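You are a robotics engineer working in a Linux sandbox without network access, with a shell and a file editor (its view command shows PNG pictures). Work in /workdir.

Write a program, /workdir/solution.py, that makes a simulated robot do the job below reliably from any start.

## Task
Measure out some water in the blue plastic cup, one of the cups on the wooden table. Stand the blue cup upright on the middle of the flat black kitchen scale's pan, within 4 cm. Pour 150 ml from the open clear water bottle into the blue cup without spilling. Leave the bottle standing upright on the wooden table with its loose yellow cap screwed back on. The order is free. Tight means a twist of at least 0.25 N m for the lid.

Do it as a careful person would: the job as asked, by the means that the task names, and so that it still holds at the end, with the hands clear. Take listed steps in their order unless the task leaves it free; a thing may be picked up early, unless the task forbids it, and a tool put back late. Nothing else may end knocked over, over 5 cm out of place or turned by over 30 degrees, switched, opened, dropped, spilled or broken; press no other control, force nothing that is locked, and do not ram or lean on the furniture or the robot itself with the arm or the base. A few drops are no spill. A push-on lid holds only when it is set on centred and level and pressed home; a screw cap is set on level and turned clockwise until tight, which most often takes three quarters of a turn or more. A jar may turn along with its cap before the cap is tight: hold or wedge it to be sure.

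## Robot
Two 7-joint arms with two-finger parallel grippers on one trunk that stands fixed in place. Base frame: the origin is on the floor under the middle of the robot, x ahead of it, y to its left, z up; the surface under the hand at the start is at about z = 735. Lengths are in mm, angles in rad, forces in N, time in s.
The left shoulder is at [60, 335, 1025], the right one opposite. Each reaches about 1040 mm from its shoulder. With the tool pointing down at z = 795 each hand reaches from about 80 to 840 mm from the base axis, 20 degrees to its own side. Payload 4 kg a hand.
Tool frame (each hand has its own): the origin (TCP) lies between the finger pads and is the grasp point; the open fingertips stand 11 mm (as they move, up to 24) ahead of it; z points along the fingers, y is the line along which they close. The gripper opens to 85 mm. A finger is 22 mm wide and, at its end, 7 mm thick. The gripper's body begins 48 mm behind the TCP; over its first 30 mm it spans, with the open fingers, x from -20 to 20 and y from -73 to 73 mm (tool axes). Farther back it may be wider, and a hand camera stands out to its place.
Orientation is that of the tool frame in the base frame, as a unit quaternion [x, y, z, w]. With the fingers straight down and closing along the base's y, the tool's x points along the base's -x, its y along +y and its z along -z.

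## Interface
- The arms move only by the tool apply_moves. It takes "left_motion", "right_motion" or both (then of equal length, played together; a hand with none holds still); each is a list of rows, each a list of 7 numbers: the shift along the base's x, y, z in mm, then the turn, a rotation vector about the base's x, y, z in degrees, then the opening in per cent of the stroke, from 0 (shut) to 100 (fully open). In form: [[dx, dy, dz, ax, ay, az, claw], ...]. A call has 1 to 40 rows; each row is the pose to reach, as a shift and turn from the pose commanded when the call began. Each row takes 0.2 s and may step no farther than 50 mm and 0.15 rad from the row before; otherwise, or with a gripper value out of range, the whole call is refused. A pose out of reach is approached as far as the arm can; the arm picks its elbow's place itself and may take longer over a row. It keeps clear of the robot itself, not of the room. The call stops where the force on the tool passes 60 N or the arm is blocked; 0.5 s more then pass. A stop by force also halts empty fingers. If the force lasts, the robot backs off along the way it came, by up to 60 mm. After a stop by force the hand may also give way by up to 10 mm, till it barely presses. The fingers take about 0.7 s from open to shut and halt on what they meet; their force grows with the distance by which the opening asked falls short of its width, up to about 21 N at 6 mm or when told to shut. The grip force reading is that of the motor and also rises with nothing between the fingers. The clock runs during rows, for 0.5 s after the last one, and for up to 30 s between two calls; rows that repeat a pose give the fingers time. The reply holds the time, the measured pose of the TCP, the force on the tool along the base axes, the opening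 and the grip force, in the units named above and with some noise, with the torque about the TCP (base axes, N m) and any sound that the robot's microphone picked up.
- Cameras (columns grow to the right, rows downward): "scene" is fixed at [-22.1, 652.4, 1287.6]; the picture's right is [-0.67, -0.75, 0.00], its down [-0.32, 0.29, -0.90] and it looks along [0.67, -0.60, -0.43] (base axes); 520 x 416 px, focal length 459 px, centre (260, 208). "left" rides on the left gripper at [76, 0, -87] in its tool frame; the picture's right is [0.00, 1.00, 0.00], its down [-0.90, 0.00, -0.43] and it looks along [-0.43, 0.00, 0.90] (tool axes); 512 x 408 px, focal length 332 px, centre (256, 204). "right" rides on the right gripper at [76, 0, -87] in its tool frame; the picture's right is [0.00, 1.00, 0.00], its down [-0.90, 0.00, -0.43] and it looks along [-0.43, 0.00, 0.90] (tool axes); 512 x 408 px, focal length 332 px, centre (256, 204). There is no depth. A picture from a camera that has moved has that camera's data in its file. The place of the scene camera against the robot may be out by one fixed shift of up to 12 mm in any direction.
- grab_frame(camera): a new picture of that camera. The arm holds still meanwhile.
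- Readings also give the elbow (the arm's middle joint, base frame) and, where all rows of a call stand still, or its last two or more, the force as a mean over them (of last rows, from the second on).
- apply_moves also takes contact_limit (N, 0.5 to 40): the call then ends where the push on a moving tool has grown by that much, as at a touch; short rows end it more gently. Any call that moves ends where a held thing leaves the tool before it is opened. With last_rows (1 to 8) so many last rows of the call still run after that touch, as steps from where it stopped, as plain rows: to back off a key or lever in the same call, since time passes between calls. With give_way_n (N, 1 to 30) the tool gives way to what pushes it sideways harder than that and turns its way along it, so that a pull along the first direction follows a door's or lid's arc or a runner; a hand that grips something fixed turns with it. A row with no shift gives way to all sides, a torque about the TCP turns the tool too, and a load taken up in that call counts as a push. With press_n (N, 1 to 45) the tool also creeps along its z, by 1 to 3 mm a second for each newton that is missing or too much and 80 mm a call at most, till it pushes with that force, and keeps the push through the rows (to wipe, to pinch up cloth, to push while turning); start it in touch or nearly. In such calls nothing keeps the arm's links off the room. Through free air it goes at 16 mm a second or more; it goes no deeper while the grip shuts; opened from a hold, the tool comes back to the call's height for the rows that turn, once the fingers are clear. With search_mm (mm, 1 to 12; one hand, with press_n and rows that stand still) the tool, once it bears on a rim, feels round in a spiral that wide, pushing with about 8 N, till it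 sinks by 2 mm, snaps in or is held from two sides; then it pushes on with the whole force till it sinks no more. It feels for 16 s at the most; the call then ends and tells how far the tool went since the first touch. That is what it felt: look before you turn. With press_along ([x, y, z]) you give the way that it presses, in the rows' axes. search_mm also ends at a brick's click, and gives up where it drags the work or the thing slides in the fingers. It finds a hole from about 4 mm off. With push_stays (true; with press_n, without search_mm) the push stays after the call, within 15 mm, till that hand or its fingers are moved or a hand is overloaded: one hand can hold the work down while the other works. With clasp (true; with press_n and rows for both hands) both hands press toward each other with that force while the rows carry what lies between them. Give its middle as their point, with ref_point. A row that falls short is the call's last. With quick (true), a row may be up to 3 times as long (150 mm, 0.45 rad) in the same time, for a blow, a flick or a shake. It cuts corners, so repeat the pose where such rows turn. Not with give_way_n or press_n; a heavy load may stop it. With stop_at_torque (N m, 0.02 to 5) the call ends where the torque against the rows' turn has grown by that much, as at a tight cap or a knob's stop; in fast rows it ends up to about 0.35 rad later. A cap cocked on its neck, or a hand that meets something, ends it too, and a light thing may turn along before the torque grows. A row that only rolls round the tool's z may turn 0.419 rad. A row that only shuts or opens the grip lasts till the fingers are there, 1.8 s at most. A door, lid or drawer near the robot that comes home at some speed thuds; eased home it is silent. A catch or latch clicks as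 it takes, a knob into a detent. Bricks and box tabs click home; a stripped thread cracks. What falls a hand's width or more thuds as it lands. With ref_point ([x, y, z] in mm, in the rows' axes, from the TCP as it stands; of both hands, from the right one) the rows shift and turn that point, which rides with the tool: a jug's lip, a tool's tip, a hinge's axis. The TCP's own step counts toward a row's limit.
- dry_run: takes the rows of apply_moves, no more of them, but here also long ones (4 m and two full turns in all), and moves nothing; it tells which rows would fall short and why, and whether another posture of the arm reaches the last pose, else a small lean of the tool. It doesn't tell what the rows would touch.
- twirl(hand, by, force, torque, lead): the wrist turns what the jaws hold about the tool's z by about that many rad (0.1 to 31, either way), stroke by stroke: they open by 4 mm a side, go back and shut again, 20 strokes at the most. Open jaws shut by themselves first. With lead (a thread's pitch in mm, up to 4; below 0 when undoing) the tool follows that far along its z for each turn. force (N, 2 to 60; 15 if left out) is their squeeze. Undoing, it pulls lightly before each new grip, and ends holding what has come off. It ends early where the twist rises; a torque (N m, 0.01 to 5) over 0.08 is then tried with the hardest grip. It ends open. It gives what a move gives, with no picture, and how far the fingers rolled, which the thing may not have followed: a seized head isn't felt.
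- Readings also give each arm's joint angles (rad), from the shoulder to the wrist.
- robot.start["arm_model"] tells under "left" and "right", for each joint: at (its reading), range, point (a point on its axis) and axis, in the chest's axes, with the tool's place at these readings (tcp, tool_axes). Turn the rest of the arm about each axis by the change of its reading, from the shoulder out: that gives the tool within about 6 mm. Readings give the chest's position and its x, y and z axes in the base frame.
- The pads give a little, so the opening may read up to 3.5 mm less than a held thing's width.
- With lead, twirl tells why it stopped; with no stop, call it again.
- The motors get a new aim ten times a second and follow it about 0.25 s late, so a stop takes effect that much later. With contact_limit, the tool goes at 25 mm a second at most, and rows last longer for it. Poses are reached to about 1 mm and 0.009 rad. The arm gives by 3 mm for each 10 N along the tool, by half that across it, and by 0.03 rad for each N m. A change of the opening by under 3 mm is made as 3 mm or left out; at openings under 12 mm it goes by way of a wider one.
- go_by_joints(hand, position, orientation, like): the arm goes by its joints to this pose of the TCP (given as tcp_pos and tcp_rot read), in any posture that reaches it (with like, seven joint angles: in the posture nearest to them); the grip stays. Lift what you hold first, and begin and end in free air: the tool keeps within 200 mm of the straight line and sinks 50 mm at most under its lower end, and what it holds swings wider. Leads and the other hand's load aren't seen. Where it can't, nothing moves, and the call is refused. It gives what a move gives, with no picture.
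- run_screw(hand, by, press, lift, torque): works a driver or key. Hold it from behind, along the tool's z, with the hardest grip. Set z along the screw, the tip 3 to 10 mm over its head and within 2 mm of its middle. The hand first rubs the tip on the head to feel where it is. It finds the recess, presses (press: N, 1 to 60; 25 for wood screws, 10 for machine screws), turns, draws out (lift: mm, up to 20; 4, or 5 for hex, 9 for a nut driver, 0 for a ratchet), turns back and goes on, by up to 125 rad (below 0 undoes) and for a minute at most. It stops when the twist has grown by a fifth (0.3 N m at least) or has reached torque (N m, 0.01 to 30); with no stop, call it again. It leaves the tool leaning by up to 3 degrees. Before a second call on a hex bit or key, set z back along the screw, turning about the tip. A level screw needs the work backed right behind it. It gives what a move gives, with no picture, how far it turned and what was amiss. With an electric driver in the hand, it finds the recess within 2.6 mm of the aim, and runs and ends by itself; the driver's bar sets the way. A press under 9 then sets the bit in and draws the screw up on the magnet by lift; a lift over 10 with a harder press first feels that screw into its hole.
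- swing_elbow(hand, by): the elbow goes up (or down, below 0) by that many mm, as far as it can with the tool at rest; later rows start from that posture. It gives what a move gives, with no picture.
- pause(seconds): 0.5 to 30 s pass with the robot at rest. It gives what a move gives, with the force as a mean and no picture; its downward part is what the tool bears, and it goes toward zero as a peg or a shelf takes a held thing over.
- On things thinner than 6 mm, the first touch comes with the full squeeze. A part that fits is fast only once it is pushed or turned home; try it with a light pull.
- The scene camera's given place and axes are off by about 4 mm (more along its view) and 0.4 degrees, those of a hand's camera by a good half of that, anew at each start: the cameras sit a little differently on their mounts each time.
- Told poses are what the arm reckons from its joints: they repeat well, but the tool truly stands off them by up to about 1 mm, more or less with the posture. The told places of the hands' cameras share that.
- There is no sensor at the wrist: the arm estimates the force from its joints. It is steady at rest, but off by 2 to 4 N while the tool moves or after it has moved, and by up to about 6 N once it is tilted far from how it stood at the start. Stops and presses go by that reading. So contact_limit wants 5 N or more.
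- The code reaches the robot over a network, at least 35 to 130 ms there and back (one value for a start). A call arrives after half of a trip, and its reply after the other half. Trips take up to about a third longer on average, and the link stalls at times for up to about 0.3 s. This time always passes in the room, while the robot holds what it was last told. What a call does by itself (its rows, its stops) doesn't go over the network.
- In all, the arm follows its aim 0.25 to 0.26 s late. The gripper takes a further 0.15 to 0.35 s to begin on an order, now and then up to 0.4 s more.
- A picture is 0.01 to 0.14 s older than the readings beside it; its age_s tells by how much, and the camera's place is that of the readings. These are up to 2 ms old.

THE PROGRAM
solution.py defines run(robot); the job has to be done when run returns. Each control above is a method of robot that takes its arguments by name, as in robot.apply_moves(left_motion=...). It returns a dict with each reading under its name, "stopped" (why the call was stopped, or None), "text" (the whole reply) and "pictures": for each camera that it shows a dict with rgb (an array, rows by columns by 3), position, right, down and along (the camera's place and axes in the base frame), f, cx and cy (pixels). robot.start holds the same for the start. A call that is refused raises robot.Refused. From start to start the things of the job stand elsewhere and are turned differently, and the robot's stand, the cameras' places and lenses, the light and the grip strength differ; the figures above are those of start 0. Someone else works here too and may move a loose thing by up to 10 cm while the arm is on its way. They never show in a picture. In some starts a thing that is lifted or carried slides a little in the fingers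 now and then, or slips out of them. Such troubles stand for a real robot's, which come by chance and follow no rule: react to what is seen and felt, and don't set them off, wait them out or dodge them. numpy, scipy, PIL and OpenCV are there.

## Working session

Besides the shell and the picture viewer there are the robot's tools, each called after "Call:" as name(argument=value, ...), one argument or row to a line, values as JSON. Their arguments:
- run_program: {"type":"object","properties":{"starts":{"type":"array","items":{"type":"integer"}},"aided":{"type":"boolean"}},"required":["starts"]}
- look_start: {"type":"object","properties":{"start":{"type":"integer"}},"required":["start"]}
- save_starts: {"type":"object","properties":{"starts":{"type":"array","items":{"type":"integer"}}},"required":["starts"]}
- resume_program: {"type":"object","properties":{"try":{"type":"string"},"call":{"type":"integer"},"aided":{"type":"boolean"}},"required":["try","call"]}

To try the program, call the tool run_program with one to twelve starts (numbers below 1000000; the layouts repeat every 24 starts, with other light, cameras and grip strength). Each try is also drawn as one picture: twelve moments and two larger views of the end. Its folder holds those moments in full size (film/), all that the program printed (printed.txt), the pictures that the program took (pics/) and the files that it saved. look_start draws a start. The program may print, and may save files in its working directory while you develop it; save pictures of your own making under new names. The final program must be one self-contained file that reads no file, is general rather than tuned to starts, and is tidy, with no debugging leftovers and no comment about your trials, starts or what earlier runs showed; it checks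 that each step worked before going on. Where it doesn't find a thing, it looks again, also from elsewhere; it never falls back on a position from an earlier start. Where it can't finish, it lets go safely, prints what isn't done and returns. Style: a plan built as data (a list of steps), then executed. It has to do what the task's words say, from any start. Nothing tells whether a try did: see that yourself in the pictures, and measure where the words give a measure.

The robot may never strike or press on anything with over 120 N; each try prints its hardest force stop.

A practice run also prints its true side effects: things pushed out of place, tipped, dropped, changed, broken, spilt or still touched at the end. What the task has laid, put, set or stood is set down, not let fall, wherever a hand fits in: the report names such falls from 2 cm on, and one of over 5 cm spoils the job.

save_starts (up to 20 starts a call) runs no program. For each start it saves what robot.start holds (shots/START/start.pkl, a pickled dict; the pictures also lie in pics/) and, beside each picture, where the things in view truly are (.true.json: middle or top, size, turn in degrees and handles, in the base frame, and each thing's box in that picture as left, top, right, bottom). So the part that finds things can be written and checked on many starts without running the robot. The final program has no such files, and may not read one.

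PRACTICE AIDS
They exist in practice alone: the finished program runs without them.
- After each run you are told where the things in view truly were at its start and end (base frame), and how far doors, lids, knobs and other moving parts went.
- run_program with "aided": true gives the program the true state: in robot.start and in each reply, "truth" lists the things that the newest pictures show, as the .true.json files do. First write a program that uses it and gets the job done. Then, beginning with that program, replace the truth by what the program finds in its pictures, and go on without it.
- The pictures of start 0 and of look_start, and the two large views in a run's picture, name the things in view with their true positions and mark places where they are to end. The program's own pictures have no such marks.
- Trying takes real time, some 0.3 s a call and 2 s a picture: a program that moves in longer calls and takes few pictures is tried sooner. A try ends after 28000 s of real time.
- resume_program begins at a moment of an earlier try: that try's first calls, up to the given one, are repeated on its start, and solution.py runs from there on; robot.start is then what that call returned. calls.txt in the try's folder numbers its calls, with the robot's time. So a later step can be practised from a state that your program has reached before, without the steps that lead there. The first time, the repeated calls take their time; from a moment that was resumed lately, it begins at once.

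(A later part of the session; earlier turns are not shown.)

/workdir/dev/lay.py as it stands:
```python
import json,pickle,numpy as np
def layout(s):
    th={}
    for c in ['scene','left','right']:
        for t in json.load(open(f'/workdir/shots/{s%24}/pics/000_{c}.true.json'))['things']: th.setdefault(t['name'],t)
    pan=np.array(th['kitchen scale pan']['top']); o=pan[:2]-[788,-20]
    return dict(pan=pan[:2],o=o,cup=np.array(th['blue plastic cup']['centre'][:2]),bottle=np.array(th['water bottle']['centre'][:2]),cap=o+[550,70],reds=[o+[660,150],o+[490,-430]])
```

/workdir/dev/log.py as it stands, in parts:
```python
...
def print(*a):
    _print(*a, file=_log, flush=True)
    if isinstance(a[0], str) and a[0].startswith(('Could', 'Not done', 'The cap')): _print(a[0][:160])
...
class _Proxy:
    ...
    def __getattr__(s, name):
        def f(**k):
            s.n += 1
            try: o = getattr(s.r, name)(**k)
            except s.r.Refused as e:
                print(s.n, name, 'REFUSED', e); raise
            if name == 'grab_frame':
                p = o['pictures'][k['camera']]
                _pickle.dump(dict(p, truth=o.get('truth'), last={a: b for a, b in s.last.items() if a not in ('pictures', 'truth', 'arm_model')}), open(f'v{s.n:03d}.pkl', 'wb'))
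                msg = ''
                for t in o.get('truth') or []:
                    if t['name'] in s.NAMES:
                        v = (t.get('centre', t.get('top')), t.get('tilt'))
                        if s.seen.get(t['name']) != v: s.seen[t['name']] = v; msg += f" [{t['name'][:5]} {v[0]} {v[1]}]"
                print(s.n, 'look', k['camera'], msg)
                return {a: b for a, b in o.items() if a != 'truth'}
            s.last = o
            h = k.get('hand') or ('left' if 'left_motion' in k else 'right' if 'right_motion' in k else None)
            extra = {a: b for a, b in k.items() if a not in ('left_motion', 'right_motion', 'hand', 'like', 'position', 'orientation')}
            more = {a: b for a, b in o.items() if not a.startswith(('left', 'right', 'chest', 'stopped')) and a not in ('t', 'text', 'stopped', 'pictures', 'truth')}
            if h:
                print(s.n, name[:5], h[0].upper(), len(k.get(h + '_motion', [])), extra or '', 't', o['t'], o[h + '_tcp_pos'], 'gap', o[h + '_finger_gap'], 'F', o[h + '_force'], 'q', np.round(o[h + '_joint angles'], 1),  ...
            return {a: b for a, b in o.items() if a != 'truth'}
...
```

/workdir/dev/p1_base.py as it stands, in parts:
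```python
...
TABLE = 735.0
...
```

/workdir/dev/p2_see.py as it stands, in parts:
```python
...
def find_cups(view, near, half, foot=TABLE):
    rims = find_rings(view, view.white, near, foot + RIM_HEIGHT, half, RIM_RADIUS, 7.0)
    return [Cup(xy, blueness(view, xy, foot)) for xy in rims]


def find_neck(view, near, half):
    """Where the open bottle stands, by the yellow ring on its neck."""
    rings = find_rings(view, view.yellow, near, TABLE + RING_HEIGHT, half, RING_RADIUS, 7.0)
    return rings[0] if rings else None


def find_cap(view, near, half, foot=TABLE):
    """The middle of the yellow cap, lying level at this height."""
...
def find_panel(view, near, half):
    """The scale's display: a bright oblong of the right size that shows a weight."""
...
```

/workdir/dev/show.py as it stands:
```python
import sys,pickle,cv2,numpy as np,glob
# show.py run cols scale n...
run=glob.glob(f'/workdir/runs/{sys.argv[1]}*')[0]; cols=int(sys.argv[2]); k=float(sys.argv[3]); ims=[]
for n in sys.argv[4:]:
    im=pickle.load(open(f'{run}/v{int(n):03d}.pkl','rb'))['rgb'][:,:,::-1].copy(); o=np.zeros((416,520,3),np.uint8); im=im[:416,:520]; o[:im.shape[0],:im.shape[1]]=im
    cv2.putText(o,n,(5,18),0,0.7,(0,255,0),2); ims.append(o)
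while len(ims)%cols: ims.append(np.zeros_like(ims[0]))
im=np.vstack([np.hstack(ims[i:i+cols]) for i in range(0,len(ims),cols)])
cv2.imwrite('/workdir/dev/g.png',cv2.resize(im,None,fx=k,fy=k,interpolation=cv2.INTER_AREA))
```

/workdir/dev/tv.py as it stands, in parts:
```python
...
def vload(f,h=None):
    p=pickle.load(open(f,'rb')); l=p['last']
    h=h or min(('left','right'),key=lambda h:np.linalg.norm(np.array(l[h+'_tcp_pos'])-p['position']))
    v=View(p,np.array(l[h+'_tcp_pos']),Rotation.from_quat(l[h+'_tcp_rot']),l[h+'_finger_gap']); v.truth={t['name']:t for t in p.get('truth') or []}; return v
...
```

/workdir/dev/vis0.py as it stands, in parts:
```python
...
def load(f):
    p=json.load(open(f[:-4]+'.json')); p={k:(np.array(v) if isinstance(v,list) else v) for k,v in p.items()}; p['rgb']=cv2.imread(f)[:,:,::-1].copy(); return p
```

Call:
run_program(
  starts=[0,2,4,7,9,19,20,23],
  aided=true,
)

```text
start 0: the program ran to its end; ended at 249 s after 174 calls; force stops 0; side effects: none; picture: runs/011_start0/film.png
truly, at the start (base frame, mm): blue plastic cup middle [861.0, 275.0, 795.0], turned 162.0 degrees; kitchen scale pan top [838.0, -20.0, 753.0], turned -90.0 degrees; water bottle middle [523.0, 6.0, 841.0], turned -110.0 degrees; wooden table extension top [764.0, -160.0, 735.0], turned -90.0 degrees; round file middle [484.0, -214.0, 747.0], turned -78.0 degrees; angle bracket middle [500.0, 110.0, 750.0], turned -65.0 degrees; lid middle [600.0, 70.0, 741.0], turned -90.0 degrees
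truly, at the end (base frame, mm): blue plastic cup middle [837.0, -34.0, 813.0], turned 122.0 degrees; kitchen scale pan top [838.0, -20.0, 753.0], turned -90.0 degrees; water bottle middle [536.0, -67.0, 841.0], turned -118.0 degrees; wooden table extension top [764.0, -160.0, 735.0], turned -90.0 degrees; lid middle [536.0, -67.0, 945.0], turned 149.0 degrees; cup marked SCREWS middle [540.0, -430.0, 795.0], turned -90.0 degrees; cup marked SPARE middle [710.0, 150.0, 795.0], turned -90.0 degrees; kitchen scale tare button middle [734.0, -75.0, 754.0], slid to -0.0 (shut 0.0, open 2.0); kitchen scale middle [820.0, -20.0, 744.0], turned -90.0 degrees; round file middle [484.0, -214.0, 747.0], turned -78.0 degrees; sponge middle [720.0, -180.0, 751.0]; circuit board middle [710.0, -350.0, 741.0], turned -90.0 degrees; angle bracket middle [500.0, 110.0, 750.0], turned -65.0 degrees
truly, parts that move: kitchen scale tare button slides from 0 (shut) to 2 (open) mm: -0 at the start, -0 to -0 on the way, -0 at the end; station power switch turns from -10 (shut) to 10 (open) degrees: -10 at the start, -10 to -10 on the way, -10 at the end; temperature dial turns from 0 (shut) to 270 (open) degrees: 0 at the start, 0 to 0 on the way, 0 at the end
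The cap is on the bottle and the cup holds 159 g of water.

start 2: the program ran to its end; ended at 153 s after 83 calls; force stops 0; side effects: none; picture: runs/011_start2/film.png
truly, at the start (base frame, mm): blue plastic cup middle [765.0, 285.0, 795.0], turned -127.0 degrees; kitchen scale pan top [788.0, -20.0, 753.0], turned -90.0 degrees; water bottle middle [550.0, 154.0, 841.0], turned 29.0 degrees; wooden table extension top [714.0, -160.0, 735.0], turned -90.0 degrees; round file middle [434.0, -214.0, 747.0], turned -78.0 degrees; emergency stop button middle [575.0, 588.0, 1090.0], slid to 0.0 (shut 0.0, open 8.0); lid middle [550.0, 70.0, 741.0], turned -90.0 degrees; sponge middle [670.0, -180.0, 751.0]; angle bracket middle [450.0, 110.0, 750.0], turned -65.0 degrees; kitchen scale tare button middle [684.0, -75.0, 754.0], slid to -0.0 (shut 0.0, open 2.0); cup marked SCREWS middle [490.0, -430.0, 795.0], turned -90.0 degrees; enable button middle [505.0, 574.0, 853.0], slid to -0.0 (shut 0.0, open 4.0); cup marked SPARE middle [660.0, 150.0, 795.0], turned -90.0 degrees
truly, at the end (base frame, mm): blue plastic cup middle [765.0, 285.0, 795.0], turned -127.0 degrees; kitchen scale pan top [788.0, -20.0, 753.0], turned -90.0 degrees; water bottle middle [550.0, 154.0, 841.0], turned 29.0 degrees; wooden table extension top [714.0, -160.0, 735.0], turned -90.0 degrees; cup marked SCREWS middle [490.0, -430.0, 795.0], turned -90.0 degrees; angle bracket middle [450.0, 110.0, 750.0], turned -65.0 degrees; circuit board middle [660.0, -350.0, 741.0], turned -90.0 degrees; lid middle [550.0, 70.0, 741.0], turned -90.0 degrees; sponge middle [670.0, -180.0, 751.0]; cup marked SPARE middle [660.0, 150.0, 795.0], turned -90.0 degrees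; round file middle [434.0, -214.0, 747.0], turned -78.0 degrees; soldering iron middle [803.0, -310.0, 784.0], turned -90.0 degrees; steel parts dish middle [650.0, -550.0, 757.0], turned -90.0 degrees
truly, parts that move: emergency stop button slides from 0 (shut) to 8 (open) mm: 0 at the start, 0 to 0 on the way, 0 at the end; kitchen scale tare button slides from 0 (shut) to 2 (open) mm: -0 at the start, -0 to -0 on the way, -0 at the end; enable button slides from 0 (shut) to 4 (open) mm: -0 at the start, -0 to -0 on the way, -0 at the end
Could not find the things: not all the things of the job are to be seen
Could not find the things: not all the things of the job are to be seen
Could not find the things: not all the things of the job are to be seen
Could not find the things: not all the things of the job are to be seen
Not done: find the things; pick up the blue cup; stand the cup on the scale; weigh the empty cup; pick up the bottle; pour the water; stand the bottle on the ta

start 4: the program ran to its end; ended at 235 s after 180 calls; force stops 0; side effects: none; picture: runs/011_start4/film.png
truly, at the start (base frame, mm): blue plastic cup middle [772.0, 240.0, 795.0], turned -99.0 degrees; kitchen scale pan top [738.0, -20.0, 753.0], turned -90.0 degrees; water bottle middle [475.0, -64.0, 841.0], turned 153.0 degrees; wooden table extension top [664.0, -160.0, 735.0], turned -90.0 degrees; emergency stop button middle [525.0, 588.0, 1090.0], slid to 0.0 (shut 0.0, open 8.0); enable button middle [455.0, 574.0, 853.0], slid to -0.0 (shut 0.0, open 4.0); round file middle [384.0, -214.0, 747.0], turned -78.0 degrees; solder spool middle [348.0, 663.0, 750.0], turned -90.0 degrees; cabinet mains switch middle [460.0, 573.0, 762.0], turned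 to 10.0 degrees (shut -10.0, open 10.0); drive cabinet middle [657.0, 563.0, 905.0], turned -73.0 degrees
truly, at the end (base frame, mm): blue plastic cup middle [743.0, -27.0, 813.0], turned -130.0 degrees; kitchen scale pan top [738.0, -20.0, 753.0], turned -90.0 degrees; water bottle middle [524.0, -78.0, 841.0], turned 144.0 degrees; wooden table extension top [664.0, -160.0, 735.0], turned -90.0 degrees; lid middle [524.0, -78.0, 945.0], turned 16.0 degrees; cup marked SPARE middle [610.0, 150.0, 795.0], turned -90.0 degrees; cup marked SCREWS middle [440.0, -430.0, 795.0], turned -90.0 degrees; kitchen scale tare button middle [634.0, -75.0, 754.0], slid to -0.0 (shut 0.0, open 2.0); circuit board middle [610.0, -350.0, 741.0], turned -90.0 degrees; kitchen scale middle [720.0, -20.0, 744.0], turned -90.0 degrees; sponge middle [620.0, -180.0, 751.0]; soldering iron middle [753.0, -310.0, 784.0], turned -90.0 degrees; round file middle [384.0, -214.0, 747.0], turned -78.0 degrees; steel parts dish middle [600.0, -550.0, 757.0], turned -90.0 degrees; angle bracket middle [400.0, 110.0, 750.0], turned -65.0 degrees
truly, parts that move: emergency stop button slides from 0 (shut) to 8 (open) mm: 0 at the start, 0 to 0 on the way, 0 at the end; enable button slides from 0 (shut) to 4 (open) mm: -0 at the start, -0 to -0 on the way, -0 at the end; cabinet mains switch turns from -10 (shut) to 10 (open) degrees: 10 at the start, 10 to 10 on the way, 10 at the end; kitchen scale tare button slides from 0 (shut) to 2 (open) mm: -0 at the start, -0 to -0 on the way, -0 at the end; station power switch turns from -10 (shut) to 10 (open) degrees: -10 at the start, -10 to -10 on the way, -10 at the end
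The cap is on the bottle and the cup holds 153 g of water.

start 7: the program ran to its end; ended at 255 s after 181 calls; force stops 0; side effects: none; picture: runs/011_start7/film.png
truly, at the start (base frame, mm): blue plastic cup middle [1007.0, 53.0, 795.0], turned 56.0 degrees; kitchen scale pan top [788.0, -70.0, 753.0], turned -90.0 degrees; water bottle middle [442.0, -82.0, 841.0], turned -156.0 degrees; wooden table extension top [714.0, -210.0, 735.0], turned -90.0 degrees; round file middle [434.0, -264.0, 747.0], turned -78.0 degrees; angle bracket middle [450.0, 60.0, 750.0], turned -65.0 degrees; emergency stop button middle [575.0, 538.0, 1090.0], slid to 0.0 (shut 0.0, open 8.0); cup marked SPARE middle [660.0, 100.0, 795.0], turned -90.0 degrees; lid middle [550.0, 20.0, 741.0], turned -90.0 degrees; cup marked SCREWS middle [490.0, -480.0, 795.0], turned -90.0 degrees; sponge middle [670.0, -230.0, 751.0]
truly, at the end (base frame, mm): blue plastic cup middle [789.0, -79.0, 813.0], turned 36.0 degrees; kitchen scale pan top [788.0, -70.0, 753.0], turned -90.0 degrees; water bottle middle [486.0, -120.0, 841.0], turned -166.0 degrees; wooden table extension top [714.0, -210.0, 735.0], turned -90.0 degrees; lid middle [486.0, -120.0, 945.0], turned 15.0 degrees; cup marked SPARE middle [660.0, 100.0, 795.0], turned -90.0 degrees; cup marked SCREWS middle [490.0, -480.0, 795.0], turned -90.0 degrees; kitchen scale tare button middle [684.0, -125.0, 754.0], slid to -0.0 (shut 0.0, open 2.0); kitchen scale middle [770.0, -70.0, 744.0], turned -90.0 degrees; round file middle [434.0, -264.0, 747.0], turned -78.0 degrees; sponge middle [670.0, -230.0, 751.0]; circuit board middle [660.0, -400.0, 741.0], turned -90.0 degrees; angle bracket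 middle [450.0, 60.0, 750.0], turned -65.0 degrees
truly, parts that move: emergency stop button slides from 0 (shut) to 8 (open) mm: 0 at the start, 0 to 0 on the way, 0 at the end; kitchen scale tare button slides from 0 (shut) to 2 (open) mm: -0 at the start, -0 to -0 on the way, -0 at the end; station power switch turns from -10 (shut) to 10 (open) degrees: -10 at the start, -10 to -10 on the way, -10 at the end; temperature dial turns from 0 (shut) to 270 (open) degrees: 0 at the start, 0 to 0 on the way, 0 at the end
Could not pick up the blue cup: the thing was lost from sight on the way in
The cap is on the bottle and the cup holds 153 g of water.

start 9: the program ran to its end; ended at 268 s after 182 calls; force stops 0; side effects: none; picture: runs/011_start9/film.png
truly, at the start (base frame, mm): blue plastic cup middle [809.0, 119.0, 795.0], turned -94.0 degrees; kitchen scale pan top [738.0, -70.0, 753.0], turned -90.0 degrees; water bottle middle [361.0, -69.0, 841.0], turned -115.0 degrees; wooden table extension top [664.0, -210.0, 735.0], turned -90.0 degrees; round file middle [384.0, -264.0, 747.0], turned -78.0 degrees; cup marked SCREWS middle [440.0, -480.0, 795.0], turned -90.0 degrees; emergency stop button middle [525.0, 538.0, 1090.0], slid to 0.0 (shut 0.0, open 8.0); sponge middle [620.0, -230.0, 751.0]
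truly, at the end (base frame, mm): blue plastic cup middle [738.0, -72.0, 813.0], turned -120.0 degrees; water bottle middle [474.0, -128.0, 841.0], turned -111.0 degrees; wooden table extension top [664.0, -210.0, 735.0], turned -90.0 degrees; lid middle [474.0, -128.0, 945.0], turned 17.0 degrees; cup marked SPARE middle [610.0, 100.0, 795.0], turned -90.0 degrees; cup marked SCREWS middle [440.0, -480.0, 795.0], turned -90.0 degrees; kitchen scale tare button middle [634.0, -125.0, 754.0], slid to -0.0 (shut 0.0, open 2.0); kitchen scale middle [720.0, -70.0, 744.0], turned -90.0 degrees; sponge middle [620.0, -230.0, 751.0]; circuit board middle [610.0, -400.0, 741.0], turned -90.0 degrees; round file middle [384.0, -264.0, 747.0], turned -78.0 degrees; soldering iron middle [753.0, -360.0, 784.0], turned -90.0 degrees; angle bracket middle [400.0, 60.0, 750.0], turned -65.0 degrees
truly, parts that move: emergency stop button slides from 0 (shut) to 8 (open) mm: 0 at the start, 0 to 0 on the way, 0 at the end; enable button slides from 0 (shut) to 4 (open) mm: -0 at the start, -0 to -0 on the way, -0 at the end; kitchen scale tare button slides from 0 (shut) to 2 (open) mm: -0 at the start, -0 to -0 on the way, -0 at the end; station power switch turns from -10 (shut) to 10 (open) degrees: -10 at the start, -10 to -10 on the way, -10 at the end
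The cap is on the bottle and the cup holds 154 g of water.

start 19: the program ran to its end; ended at 257 s after 188 calls; force stops 0; side effects: none; picture: runs/011_start19/film.png
truly, at the start (base frame, mm): blue plastic cup middle [630.0, 282.0, 795.0], turned -94.0 degrees; kitchen scale pan top [738.0, -70.0, 753.0], turned -90.0 degrees; water bottle middle [486.0, -183.0, 841.0], turned -12.0 degrees; wooden table extension top [664.0, -210.0, 735.0], turned -90.0 degrees; round file middle [384.0, -264.0, 747.0], turned -78.0 degrees; cup marked SCREWS middle [440.0, -480.0, 795.0], turned -90.0 degrees; sponge middle [620.0, -230.0, 751.0]; kitchen scale tare button middle [634.0, -125.0, 754.0], slid to -0.0 (shut 0.0, open 2.0); lid middle [500.0, 20.0, 741.0], turned -90.0 degrees; circuit board middle [610.0, -400.0, 741.0], turned -90.0 degrees; emergency stop button middle [525.0, 538.0, 1090.0], slid to 0.0 (shut 0.0, open 8.0); angle bracket middle [400.0, 60.0, 750.0], turned -65.0 degrees
truly, at the end (base frame, mm): blue plastic cup middle [736.0, -74.0, 813.0], turned -151.0 degrees; water bottle middle [472.0, -133.0, 841.0], turned -43.0 degrees; wooden table extension top [664.0, -210.0, 735.0], turned -90.0 degrees; lid middle [472.0, -133.0, 945.0], turned 122.0 degrees; cup marked SPARE middle [610.0, 100.0, 795.0], turned -90.0 degrees; cup marked SCREWS middle [440.0, -480.0, 795.0], turned -90.0 degrees; kitchen scale tare button middle [634.0, -125.0, 754.0], slid to -0.0 (shut 0.0, open 2.0); kitchen scale middle [720.0, -70.0, 744.0], turned -90.0 degrees; sponge middle [620.0, -230.0, 751.0]; circuit board middle [610.0, -400.0, 741.0], turned -90.0 degrees; round file middle [384.0, -264.0, 747.0], turned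 -78.0 degrees; soldering iron middle [753.0, -360.0, 784.0], turned -90.0 degrees; angle bracket middle [400.0, 60.0, 750.0], turned -65.0 degrees
truly, parts that move: kitchen scale tare button slides from 0 (shut) to 2 (open) mm: -0 at the start, -0 to -0 on the way, -0 at the end; emergency stop button slides from 0 (shut) to 8 (open) mm: 0 at the start, 0 to 0 on the way, 0 at the end; cabinet mains switch turns from -10 (shut) to 10 (open) degrees: 10 at the start, 10 to 10 on the way, 10 at the end; temperature dial turns from 0 (shut) to 270 (open) degrees: 0 at the start, 0 to 0 on the way, 0 at the end
The cap is on the bottle and the cup holds 154 g of water.

start 20: the program ran to its end; ended at 153 s after 83 calls; force stops 0; side effects: none; picture: runs/011_start20/film.png
truly, at the start (base frame, mm): blue plastic cup middle [659.0, 350.0, 795.0], turned -25.0 degrees; kitchen scale pan top [738.0, 30.0, 753.0], turned -90.0 degrees; water bottle middle [539.0, 3.0, 841.0], turned 155.0 degrees; wooden table extension top [664.0, -110.0, 735.0], turned -90.0 degrees; cup marked SPARE middle [610.0, 200.0, 795.0], turned -90.0 degrees; angle bracket middle [400.0, 160.0, 750.0], turned -65.0 degrees; lid middle [500.0, 120.0, 741.0], turned -90.0 degrees; emergency stop button middle [525.0, 638.0, 1090.0], slid to 0.0 (shut 0.0, open 8.0); round file middle [384.0, -164.0, 747.0], turned -78.0 degrees; cup marked SCREWS middle [440.0, -380.0, 795.0], turned -90.0 degrees; sponge middle [620.0, -130.0, 751.0]; drive cabinet middle [657.0, 613.0, 905.0], turned -73.0 degrees; kitchen scale tare button middle [634.0, -25.0, 754.0], slid to -0.0 (shut 0.0, open 2.0)
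truly, at the end (base frame, mm): blue plastic cup middle [659.0, 350.0, 795.0], turned -25.0 degrees; kitchen scale pan top [738.0, 30.0, 753.0], turned -90.0 degrees; water bottle middle [539.0, 3.0, 841.0], turned 155.0 degrees; wooden table extension top [664.0, -110.0, 735.0], turned -90.0 degrees; cup marked SCREWS middle [440.0, -380.0, 795.0], turned -90.0 degrees; circuit board middle [610.0, -300.0, 741.0], turned -90.0 degrees; lid middle [500.0, 120.0, 741.0], turned -90.0 degrees; angle bracket middle [400.0, 160.0, 750.0], turned -65.0 degrees; round file middle [384.0, -164.0, 747.0], turned -78.0 degrees; soldering iron middle [753.0, -260.0, 784.0], turned -90.0 degrees; cup marked SPARE middle [610.0, 200.0, 795.0], turned -90.0 degrees; steel parts dish middle [600.0, -500.0, 757.0], turned -90.0 degrees; sponge middle [620.0, -130.0, 751.0]; station power switch middle [787.0, -388.0, 765.0], turned to -10.0 degrees (shut -10.0, open 10.0); kitchen scale tare button middle [634.0, -25.0, 754.0], slid to -0.0 (shut 0.0, open 2.0); temperature dial middle [782.0, -437.0, 769.0], turned to 0.0 degrees (shut 0.0, open 270.0)
truly, parts that move: emergency stop button slides from 0 (shut) to 8 (open) mm: 0 at the start, 0 to 0 on the way, 0 at the end; kitchen scale tare button slides from 0 (shut) to 2 (open) mm: -0 at the start, -0 to -0 on the way, -0 at the end; station power switch turns from -10 (shut) to 10 (open) degrees: -10 at the start, -10 to -10 on the way, -10 at the end; temperature dial turns from 0 (shut) to 270 (open) degrees: 0 at the start, 0 to 0 on the way, 0 at the end
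Could not find the things: not all the things of the job are to be seen
Could not find the things: not all the things of the job are to be seen
Could not find the things: not all the things of the job are to be seen
Could not find the things: not all the things of the job are to be seen
Not done: find the things; pick up the blue cup; stand the cup on the scale; weigh the empty cup; pick up the bottle; pour the water; stand the bottle on the ta

start 23: the program ran to its end; ended at 233 s after 180 calls; force stops 0; side effects: cup was pushed out of place; picture: runs/011_start23/film.png
truly, at the start (base frame, mm): blue plastic cup middle [849.0, 274.0, 795.0], turned 176.0 degrees; kitchen scale pan top [738.0, -70.0, 753.0], turned -90.0 degrees; water bottle middle [489.0, -291.0, 841.0], turned -115.0 degrees; wooden table extension top [664.0, -210.0, 735.0], turned -90.0 degrees; enable button middle [455.0, 524.0, 853.0], slid to -0.0 (shut 0.0, open 4.0); round file middle [384.0, -264.0, 747.0], turned -78.0 degrees; solder spool middle [348.0, 613.0, 750.0], turned -90.0 degrees; cabinet mains switch middle [459.0, 523.0, 762.0], turned to 10.0 degrees (shut -10.0, open 10.0); drive cabinet middle [657.0, 513.0, 905.0], turned -73.0 degrees; sponge middle [620.0, -230.0, 751.0]; kitchen scale tare button middle [634.0, -125.0, 754.0], slid to -0.0 (shut 0.0, open 2.0); lid middle [500.0, 20.0, 741.0], turned -90.0 degrees; cup marked SCREWS middle [440.0, -480.0, 795.0], turned -90.0 degrees; taped plastic cup middle [566.0, 694.0, 795.0], turned -90.0 degrees; angle bracket middle [400.0, 60.0, 750.0], turned -65.0 degrees
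truly, at the end (base frame, mm): blue plastic cup middle [739.0, -69.0, 813.0], turned 138.0 degrees; kitchen scale pan top [738.0, -70.0, 753.0], turned -90.0 degrees; water bottle middle [475.0, -128.0, 841.0], turned -144.0 degrees; wooden table extension top [664.0, -210.0, 735.0], turned -90.0 degrees; lid middle [475.0, -128.0, 945.0], turned 17.0 degrees; cup marked SPARE middle [610.0, 100.0, 795.0], turned -90.0 degrees; kitchen scale tare button middle [634.0, -125.0, 754.0], slid to -0.0 (shut 0.0, open 2.0); kitchen scale middle [720.0, -70.0, 744.0], turned -90.0 degrees; sponge middle [620.0, -230.0, 751.0]; circuit board middle [610.0, -400.0, 741.0], turned -90.0 degrees; cup marked SCREWS middle [353.0, -508.0, 795.0], turned -99.0 degrees; round file middle [384.0, -264.0, 747.0], turned -78.0 degrees; soldering iron middle [753.0, -360.0, 784.0], turned -90.0 degrees; angle bracket middle [400.0, 60.0, 750.0], turned -65.0 degrees
truly, parts that move: enable button slides from 0 (shut) to 4 (open) mm: -0 at the start, -0 to -0 on the way, -0 at the end; cabinet mains switch turns from -10 (shut) to 10 (open) degrees: 10 at the start, 10 to 10 on the way, 10 at the end; kitchen scale tare button slides from 0 (shut) to 2 (open) mm: -0 at the start, -0 to -0 on the way, -0 at the end; station power switch turns from -10 (shut) to 10 (open) degrees: -10 at the start, -10 to -10 on the way, -10 at the end; temperature dial turns from 0 (shut) to 270 (open) degrees: 0 at the start, 0 to 0 on the way, 0 at the end
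The cap is on the bottle and the cup holds 156 g of water.
```

```bash
cd /workdir/dev; cat > t4.py <<'EOF'
from tv import *
for run in sys.argv[1:]:
  for f in sorted(glob.glob(f'/workdir/runs/{run}/v*.pkl'))[:10]:
    view=v=vload(f); n=int(f[-7:-4]); middle = view.eye[:2] + 0.5 * view.axes[2, :2] * (view.eye[2] - TABLE) / -view.axes[2, 2]
    p=find_panel(v,middle,400)
    print(n,[(c.xy,round(c.blueness,2)) for c in find_cups(v,middle,480)],'cap',find_cap(v,middle,400),'neck',find_neck(v,middle,400),p and (p.xy,round(p.match,2)))
EOF
python3 t4.py 011_start2 011_start20; python3 show.py 011_start2/ 3 0.8 5 9 11 13 15 17; cp g.png g1.png;  python3 show.py 011_start20/ 3 0.8 5 9 11 13 15 17;
```

```text
5 [(array([661. , 148.7]), 0.0), (array([766.6, 284.3]), 0.14)] cap [551.3  68.4] neck [550.6 152.8] (array([684.9, -21.2]), 0.96)
7 [(array([ 492.7, -427. ]), 0.0)] cap [553.1  77.5] neck None (array([687.9, -14.1]), 0.96)
9 [(array([661.2, 148.9]), 0.0), (array([766.5, 284.5]), -0.04)] cap [551.7  69. ] neck [550.2 152.7] None
11 [(array([661.8, 148.1]), 0.0)] cap [551.4  68.2] neck None None
13 [(array([660.9, 148.8]), 0.0)] cap None neck None (array([685.6, -20.9]), 0.95)
15 [(array([764.8, 283.3]), 0.0), (array([660.1, 148.3]), 0.0)] cap None neck None (array([684.7, -21.4]), 0.97)
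17 [(array([766.6, 284.2]), 0.11), (array([661.3, 148.9]), 0.0)] cap None neck [550.9 151.7] (array([685.2, -19.9]), 0.96)
19 [(array([661., 149.]), -0.41)] cap [551.2  68.6] neck [550.4 152.8] (array([684.9, -21.4]), 0.96)
21 [(array([664.7, 160.5]), -0.41)] cap [552.7  78.6] neck [553.1 167.6] (array([687.5, -13.8]), 0.95)
23 [(array([ 492.9, -428.3]), 0.0)] cap [554.   76.4] neck None (array([688.7, -15.4]), 0.96)
5 [(array([610.9, 199.2]), 0.0), (array([658.9, 347.3]), -0.03)] cap [502.5 119.8] neck [541.1   5.2] None
7 [(array([ 442. , -379.2]), 0.0)] cap None neck [540.2  -1.1] (array([633.9,  24.4]), 0.96)
9 [(array([613.7, 198.9]), 0.0)] cap None neck None (array([638.1,  30.8]), 0.98)
11 [] cap [502.9 117.7] neck [541.6   1.7] None
13 [] cap None neck None None
15 [(array([613.9, 199.2]), 0.0)] cap None neck None None
17 [(array([612.9, 201.4]), 0.0), (array([660.9, 349.2]), 0.0)] cap [504.2 121.5] neck None (array([637.1,  33.4]), 0.97)
19 [(array([608.7, 197.6]), -0.44)] cap [500.7 118.9] neck [538.3   3.7] (array([633.1,  29.8]), 0.99)
21 [(array([610.8, 195.7]), -0.36)] cap [502.  119.1] neck [539.9   1.3] (array([634.2,  27.7]), 0.94)
23 [] cap None neck None (array([635.7,  25.8]), 0.96)Traceback (most recent call last):
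  File "/workdir/dev/show.py", line 5, in <module>
    im=pickle.load(open(f'{run}/v{int(n):03d}.pkl','rb'))['rgb'][:,:,::-1].copy(); o=np.zeros((416,520,3),np.uint8); im=im[:416,:520]; o[:im.shape[0],:im.shape[1]]=im
                   ~~~~^^^^^^^^^^^^^^^^^^^^^^^^^^^^^^^^^
NotADirectoryError: [Errno 20] Not a directory: '/workdir/runs/011_start2/v005.pkl/v005.pkl'
Traceback (most recent call last):
  File "/workdir/dev/show.py", line 5, in <module>
    im=pickle.load(open(f'{run}/v{int(n):03d}.pkl','rb'))['rgb'][:,:,::-1].copy(); o=np.zeros((416,520,3),np.uint8); im=im[:416,:520]; o[:im.shape[0],:im.shape[1]]=im
                   ~~~~^^^^^^^^^^^^^^^^^^^^^^^^^^^^^^^^^
NotADirectoryError: [Errno 20] Not a directory: '/workdir/runs/011_start20/v005.pkl/v005.pkl'
```

View /workdir/dev/g1.png

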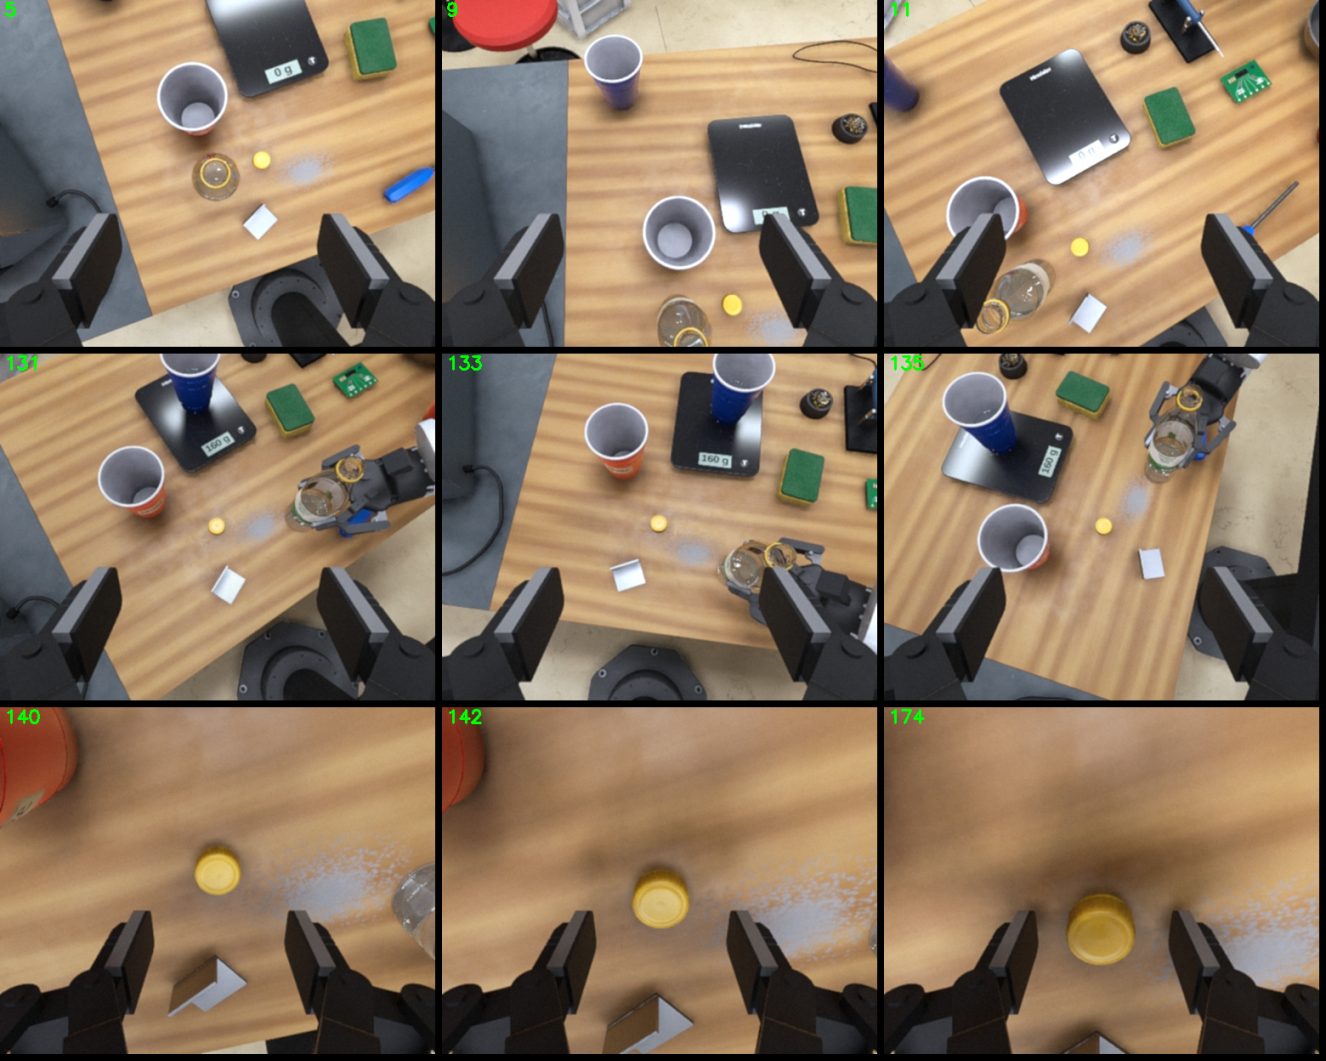

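View /workdir/dev/g.png

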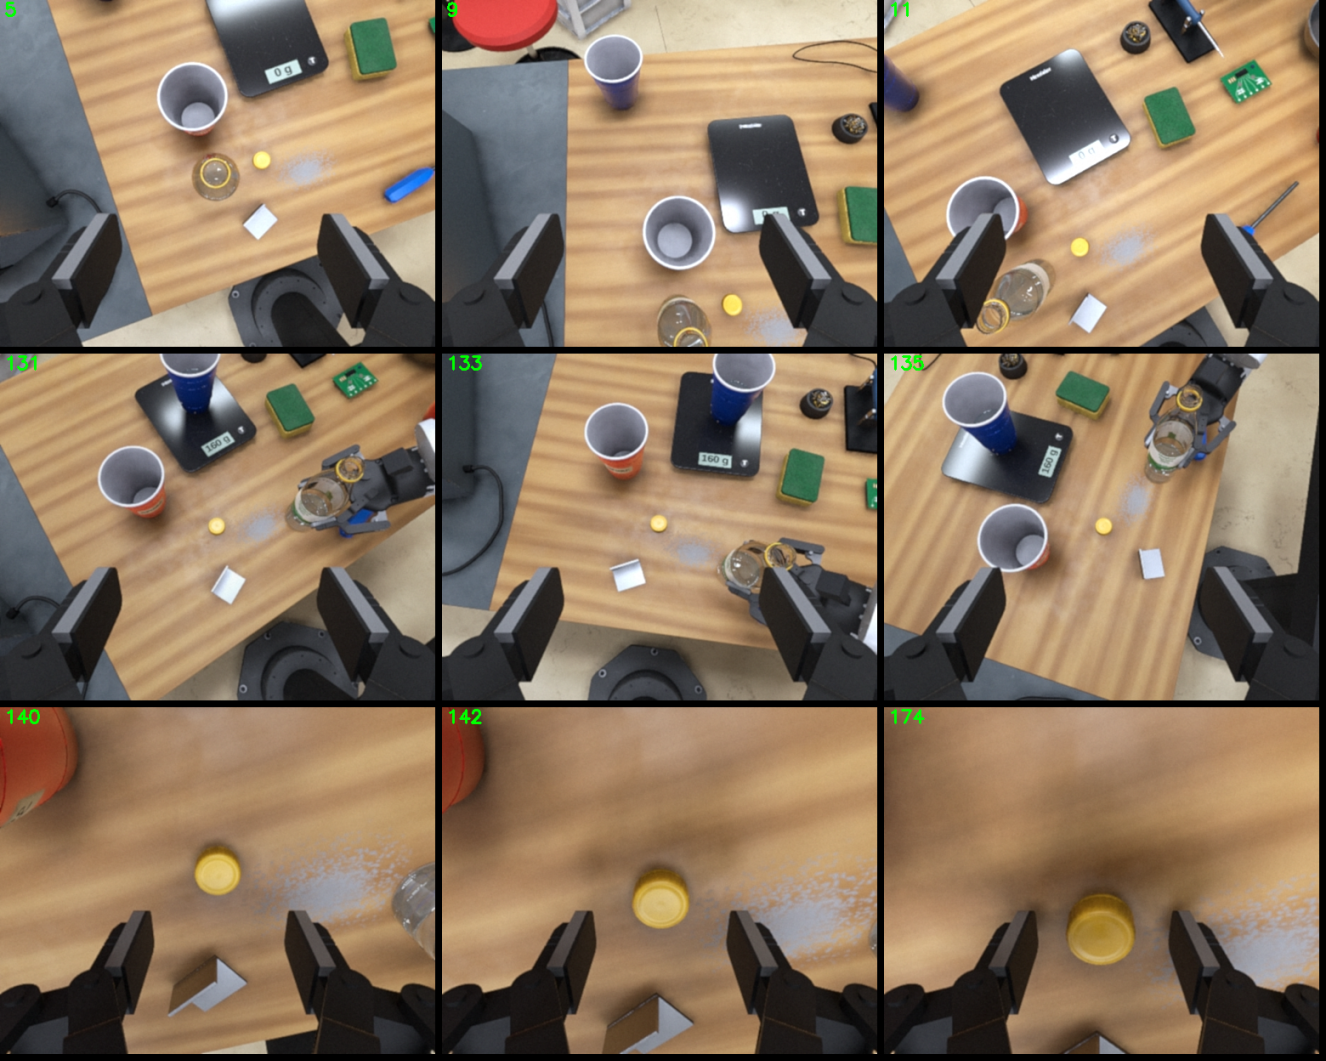

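```bash
cd /workdir/dev; sed -i "s|run=glob.glob(f'/workdir/runs/{sys.argv\[1\]}\*')\[0\]|run=f'/workdir/runs/{sys.argv[1]}'|" show.py; sed -n '/== pick up the bottle/,/tilt 47/p' ../runs/011_start23/log.txt | cut -c1-170; grep -E "tilt|g of water" ../runs/011_start0/log.txt | tail -16 | tr '\n' ';' | tr -s ' '; echo; sed -n '/== pick up the blue/,/== weigh/p' ../runs/011_start7/log.txt | cut -c1-170; for s in 0 4 7 9 19 23; do sed -n '/== pick up the blue/,/== pick up the bottle/p' ../runs/011_start$s/log.txt | grep -o "\[blue[^]]*\][^]]*\]" | tr '\n' ' '; echo; done
```

```text
== pick up the bottle
35 apply L 7  t 60.0 [573.8, 9.9, 1124.8] gap 85.3 F [0.4, -0.1, 0.4] q [ 0.2  0.3 -0.5  1.5  0.3  0.7 -0.2] e [ 174  315 1430]  {'head pan, tilt': [-0.318, 0.981]}
36 go_by L 0  t 63.3 [430.6, -207.2, 1125.2] gap 85.3 F [-0.5, -0.8, -1.5] q [ 1.1  0.4  0.3  1.4 -0.2  0.7  0.1] e [ 126  198 1419]  {'head pan, tilt': [-0.318, 0.981]}
37 apply L 1  t 64.1 [442.4, -223.6, 1124.4] gap 85.3 F [0.8, 0.1, 0.0] q [ 1.1  0.4  0.3  1.3 -0.2  0.7  0.2] e [ 135  182 1412]  {'head pan, tilt': [-0.318, 0.981]}
38 look left 
39 apply R 14  t 67.6 [502.2, -411.1, 985.1] gap 85.3 F [-1.6, 5.1, -0.9] q [-1.2  1.4 -1.5  1.2  0.2  1.6  1.6] e [ 213 -717 1085]  {'head pan, tilt': [-0.318, 0.981]}
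40 apply R 1  t 68.4 [503.2, -411.6, 985.2] gap 85.3 F [-1.5, 5.3, -0.8] q [-1.2  1.4 -1.5  1.2  0.2  1.6  1.6] e [ 214 -717 1084]  {'head pan, tilt': [-0.318, 0.981]}
41 look left 
42 apply R 5  t 70.1 [502.0, -411.7, 904.6] gap 85.3 F [-1.7, 4.9, -2.6] q [-1.2  1.6 -1.5  1.2  0.3  1.6  1.7] e [ 214 -722 1034]  {'head pan, tilt': [-0.318, 0.981]}
43 look left 
44 apply R 4  t 71.6 [502.3, -399.7, 847.3] gap 85.3 F [-1.6, 6.6, 13.8] q [-1.2  1.6 -1.4  1.2  0.4  1.5  1.7] e [ 220 -719 1003]  {'head pan, tilt': [-0.318, 0.981]}
45 look left 
46 apply R 4  t 73.1 [496.2, -353.3, 818.1] gap 85.3 F [-2.9, 5.0, 0.1] q [-1.2  1.7 -1.4  1.4  0.4  1.4  1.7] e [ 220 -716  976]  {'head pan, tilt': [-0.318, 0.981]}
47 look left 
48 apply R 4  t 74.6 [491.1, -292.8, 814.7] gap 85.3 F [-1.6, 5.6, -1.3] q [-1.1  1.7 -1.4  1.5  0.4  1.2  1.7] e [ 233 -711  976]  {'head pan, tilt': [-0.318, 0.981]}
49 look left 
50 apply R 2  t 76.7 [491.4, -293.9, 815.3] gap 60.1 F [-2.4, 4.0, 1.5] q [-1.1  1.7 -1.4  1.5  0.4  1.2  1.7] e [ 234 -711  978]  {'head pan, tilt': [-0.318, 0.981]}
51 apply R 6  t 78.5 [491.4, -293.6, 874.2] gap 60.1 F [-0.3, 4.5, -6.0] q [-1.1  1.6 -1.4  1.6  0.4  1.2  1.6] e [ 232 -714 1015]  {'head pan, tilt': [-0.318, 0.981]}
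== pour the water
52 apply R 28  t 84.6 [745.8, -195.4, 874.8] gap 60.1 F [-0.5, 1.6, -5.1] q [-0.4  1.3 -1.1  2.  -0.3 -1.2  1.1] e [ 432 -489 1142]  {'head pan, tilt': [-0.318, 0.981]}
53 apply L 12  t 87.5 [573.2, 10.1, 960.4] gap 85.3 F [0.4, 0.3, 1.0] q [ 0.6  0.5 -0.   2.3 -0.1 -0.8  0. ] e [ 248  221 1385]  {'head pan, tilt': [-0.318, 0.981]}
54 look left  [water [749.0, -195.0, 902.0] 0]
56 look left 
57 look left 
58 apply R 15  t 92.4 [744.7, -194.8, 873.9] gap 60.1 F [-0.6, 1.2, -5.5] q [-0.1  1.2 -0.8  1.9 -0.5 -1.5  1.5] e [ 450 -358 1180]  {'head pan, tilt': [-0.318, 0.981]}
59 apply R 1  t 93.2 [745.1, -197.9, 872.3] gap 60.1 F [0.9, 2.2, -4.1] q [-0.   1.2 -0.7  1.9 -0.5 -1.5  1.5] e [ 450 -354 1180]  {'head pan, tilt': [-0.318, 0.981]}
60 look left  [water [747.0, -178.0, 890.0] 47]
      tilt 47.5 g 13 flow 0.0
 tilt 83.2 g 72 flow 15.0; tilt 84.0 g 85 flow 12.0; tilt 84.7 g 97 flow 13.0; tilt 85.5 g 112 flow 12.0; tilt 86.0 g 128 flow 15.0; tilt 86.2 g 139 flow 16.0; tilt 86.4 g 150 flow 11.0; tilt 86.1 g 158 flow 11.0;145 g of water are in the cup; tilt 84.3 g 158 flow 0.0; tilt 85.0 g 158 flow 0.0; tilt 85.7 g 158 flow 0.0; tilt 86.4 g 160 flow 0.0; tilt 86.6 g 166 flow 2.0;159 g of water are in the cup;The cap is on the bottle and the cup holds 159 g of water.;
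== pick up the blue cup
13 apply L 17  t 36.1 [950.0, 21.2, 949.1] gap 38.3 F [1.3, 0.8, 0.1] q [ 0.5  1.1  0.4  0.9  0.2  0.  -0.3] e [ 393  143 1202]  
14 apply L 1  t 36.9 [950.0, 21.0, 950.2] gap 38.3 F [0.5, 1.1, -0.1] q [ 0.5  1.1  0.4  0.9  0.2  0.  -0.3] e [ 393  143 1202]  
15 look left 
16 apply L 4  t 38.8 [979.1, 14.6, 897.2] gap 38.3 F [0.3, 2.2, -1.0] q [ 0.5  1.3  0.4  0.7  0.2  0.1 -0.3] e [ 420  146 1141]  
17 look left 
18 apply L 4  t 40.7 [947.9, 19.2, 950.7] gap 38.3 F [0.0, 0.3, -1.5] q [ 0.5  1.1  0.4  0.9  0.2  0.  -0.3] e [ 392  144 1205]  
Could not pick up the blue cup: the thing was lost from sight on the way in
== pick up the blue cup
19 apply L 6  t 42.5 [912.6, 27.2, 1026.2] gap 38.3 F [1.9, 2.0, -3.1] q [ 0.5  0.9  0.3  1.   0.2  0.1 -0.3] e [ 354  157 1271]  
20 apply L 6  t 44.4 [857.1, 101.3, 1125.8] gap 85.1 F [0.7, 0.4, -0.8] q [ 0.2  0.7 -0.1  0.9  0.1  0.6 -0. ] e [ 332  269 1340]  
21 look left 
22 apply L 9  t 47.1 [949.4, 20.7, 949.3] gap 38.3 F [-0.1, 1.8, 0.2] q [ 0.5  1.1  0.4  0.9  0.2  0.  -0.3] e [ 393  143 1202]  
23 apply L 1  t 48.0 [949.2, 20.5, 948.9] gap 38.3 F [0.5, 1.6, -0.4] q [ 0.5  1.1  0.4  0.9  0.2  0.  -0.3] e [ 392  143 1202]  
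24 look left 
25 apply L 4  t 49.9 [978.9, 14.7, 897.4] gap 38.3 F [0.4, 2.0, -0.5] q [ 0.5  1.3  0.4  0.7  0.1  0.1 -0.3] e [ 420  146 1141]  
26 look left 
27 apply L 3  t 51.4 [993.5, 12.7, 859.6] gap 38.3 F [-0.6, 1.7, -0.3] q [ 0.5  1.4  0.4  0.6  0.1  0.1 -0.3] e [ 433  149 1096]  
28 look left 
29 apply L 2  t 53.8 [993.2, 12.4, 859.8] gap 8.9 F [-0.5, 1.2, 0.8] q [ 0.5  1.4  0.4  0.6  0.1  0.1 -0.3] e [ 433  148 1096]  
30 apply L 4  t 55.2 [992.7, 12.4, 893.5] gap 8.9 F [0.6, 2.0, -1.1] q [ 0.5  1.3  0.3  0.6  0.1  0.1 -0.3] e [ 430  154 1120]  
31 look left  [blue  [1010.0, 54.0, 829.0] 2]
== stand the cup on the scale
32 apply L 16  t 59.2 [762.2, -114.5, 893.9] gap 8.9 F [1.7, 3.2, -2.3] q [ 0.9  1.   0.6  1.5  0.  -0.4 -0.3] e [ 279   40 1237]  
33 look left  [blue  [787.0, -78.0, 829.0] 3]
34 apply L 5 {'contact_limit': 6} t 61.1 [762.2, -115.2, 878.3] gap 8.9 F [0.1, 2.2, 2.7] q [ 0.9  1.1  0.6  1.5  0.  -0.4 -0.3] e [ 283   35 1225]  
35 apply L 2  t 62.6 [762.3, -115.1, 876.3] gap 38.3 F [1.2, 1.1, -1.4] q [ 0.9  1.1  0.5  1.5  0.  -0.4 -0.3] e [ 285   37 1226]  
36 apply L 7  t 64.7 [720.4, -96.3, 967.6] gap 38.3 F [0.3, 0.9, -1.3] q [ 1.   0.8  0.6  1.6  0.1 -0.3 -0.3] e [ 238   74 1308]  
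== weigh the empty cup
[blue  [870.0, 265.0, 823.0] 4] [blue  [837.0, -30.0, 822.0] 4] [blue  [837.0, -34.0, 813.0] 0] 
[blue  [773.0, 234.0, 825.0] 2] [blue  [743.0, -27.0, 825.0] 2] [blue  [743.0, -27.0, 813.0] 0] 
[blue  [1010.0, 54.0, 829.0] 2] [blue  [787.0, -78.0, 829.0] 3] [blue  [789.0, -79.0, 813.0] 0] 
[blue  [810.0, 117.0, 829.0] 1] [blue  [737.0, -72.0, 830.0] 1] [blue  [738.0, -72.0, 813.0] 0] 
[blue  [635.0, 278.0, 828.0] 0] [blue  [736.0, -74.0, 828.0] 0] [blue  [736.0, -74.0, 813.0] 0] 
[blue  [852.0, 271.0, 827.0] 1] [blue  [738.0, -70.0, 827.0] 2] [blue  [739.0, -69.0, 813.0] 0] 
```

```bash
cd /workdir/dev; sed -i "s/('left', 'right', 'chest', 'stopped')/('left', 'right', 'chest', 'stopped', 'head')/" log.py; python3 t4.py 011_start23 | head -4; python3 show.py 011_start23 2 0.8 7 45; cp g.png g1.png; python3 show.py 011_start7 4 0.62 15 17 26 28; python3 - <<'EOF'
import cv2,numpy as np
a=cv2.imread('/workdir/dev/g1.png'); b=cv2.imread('/workdir/dev/g.png'); w=max(a.shape[1],b.shape[1])
cv2.imwrite('/workdir/dev/g.png',np.vstack([np.pad(x,((0,0),(0,w-x.shape[1]),(0,0))) for x in (a,b)]))
import pickle
M=pickle.load(open('/workdir/shots/0/start.pkl','rb'))['arm_model']; print(M['right']['range'])
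EOF
```

```text
5 [(array([611.4, 101.6]), 0.0), (array([850.3, 274. ]), 0.34)] cap [502.   22.3] neck None (array([634.8, -66.8]), 0.97)
7 [(array([ 439.4, -479.6]), -0.49)] cap [500.6  23.6] neck [ 487.9 -291. ] (array([634.7, -68.8]), 0.97)
9 [(array([612.9, 102.9]), 0.0), (array([851.5, 276.1]), 0.1)] cap [506.3  24. ] neck None None
11 [(array([612.8, 100.1]), 0.0)] cap [503.5  21.5] neck None None
[[-3.05433, 3.05433], [-2.19911, 2.19911], [-3.05433, 3.05433], [0.03491, 2.53073], [-3.05433, 3.05433], [-2.04204, 2.04204], [-3.05433, 3.05433]]
```

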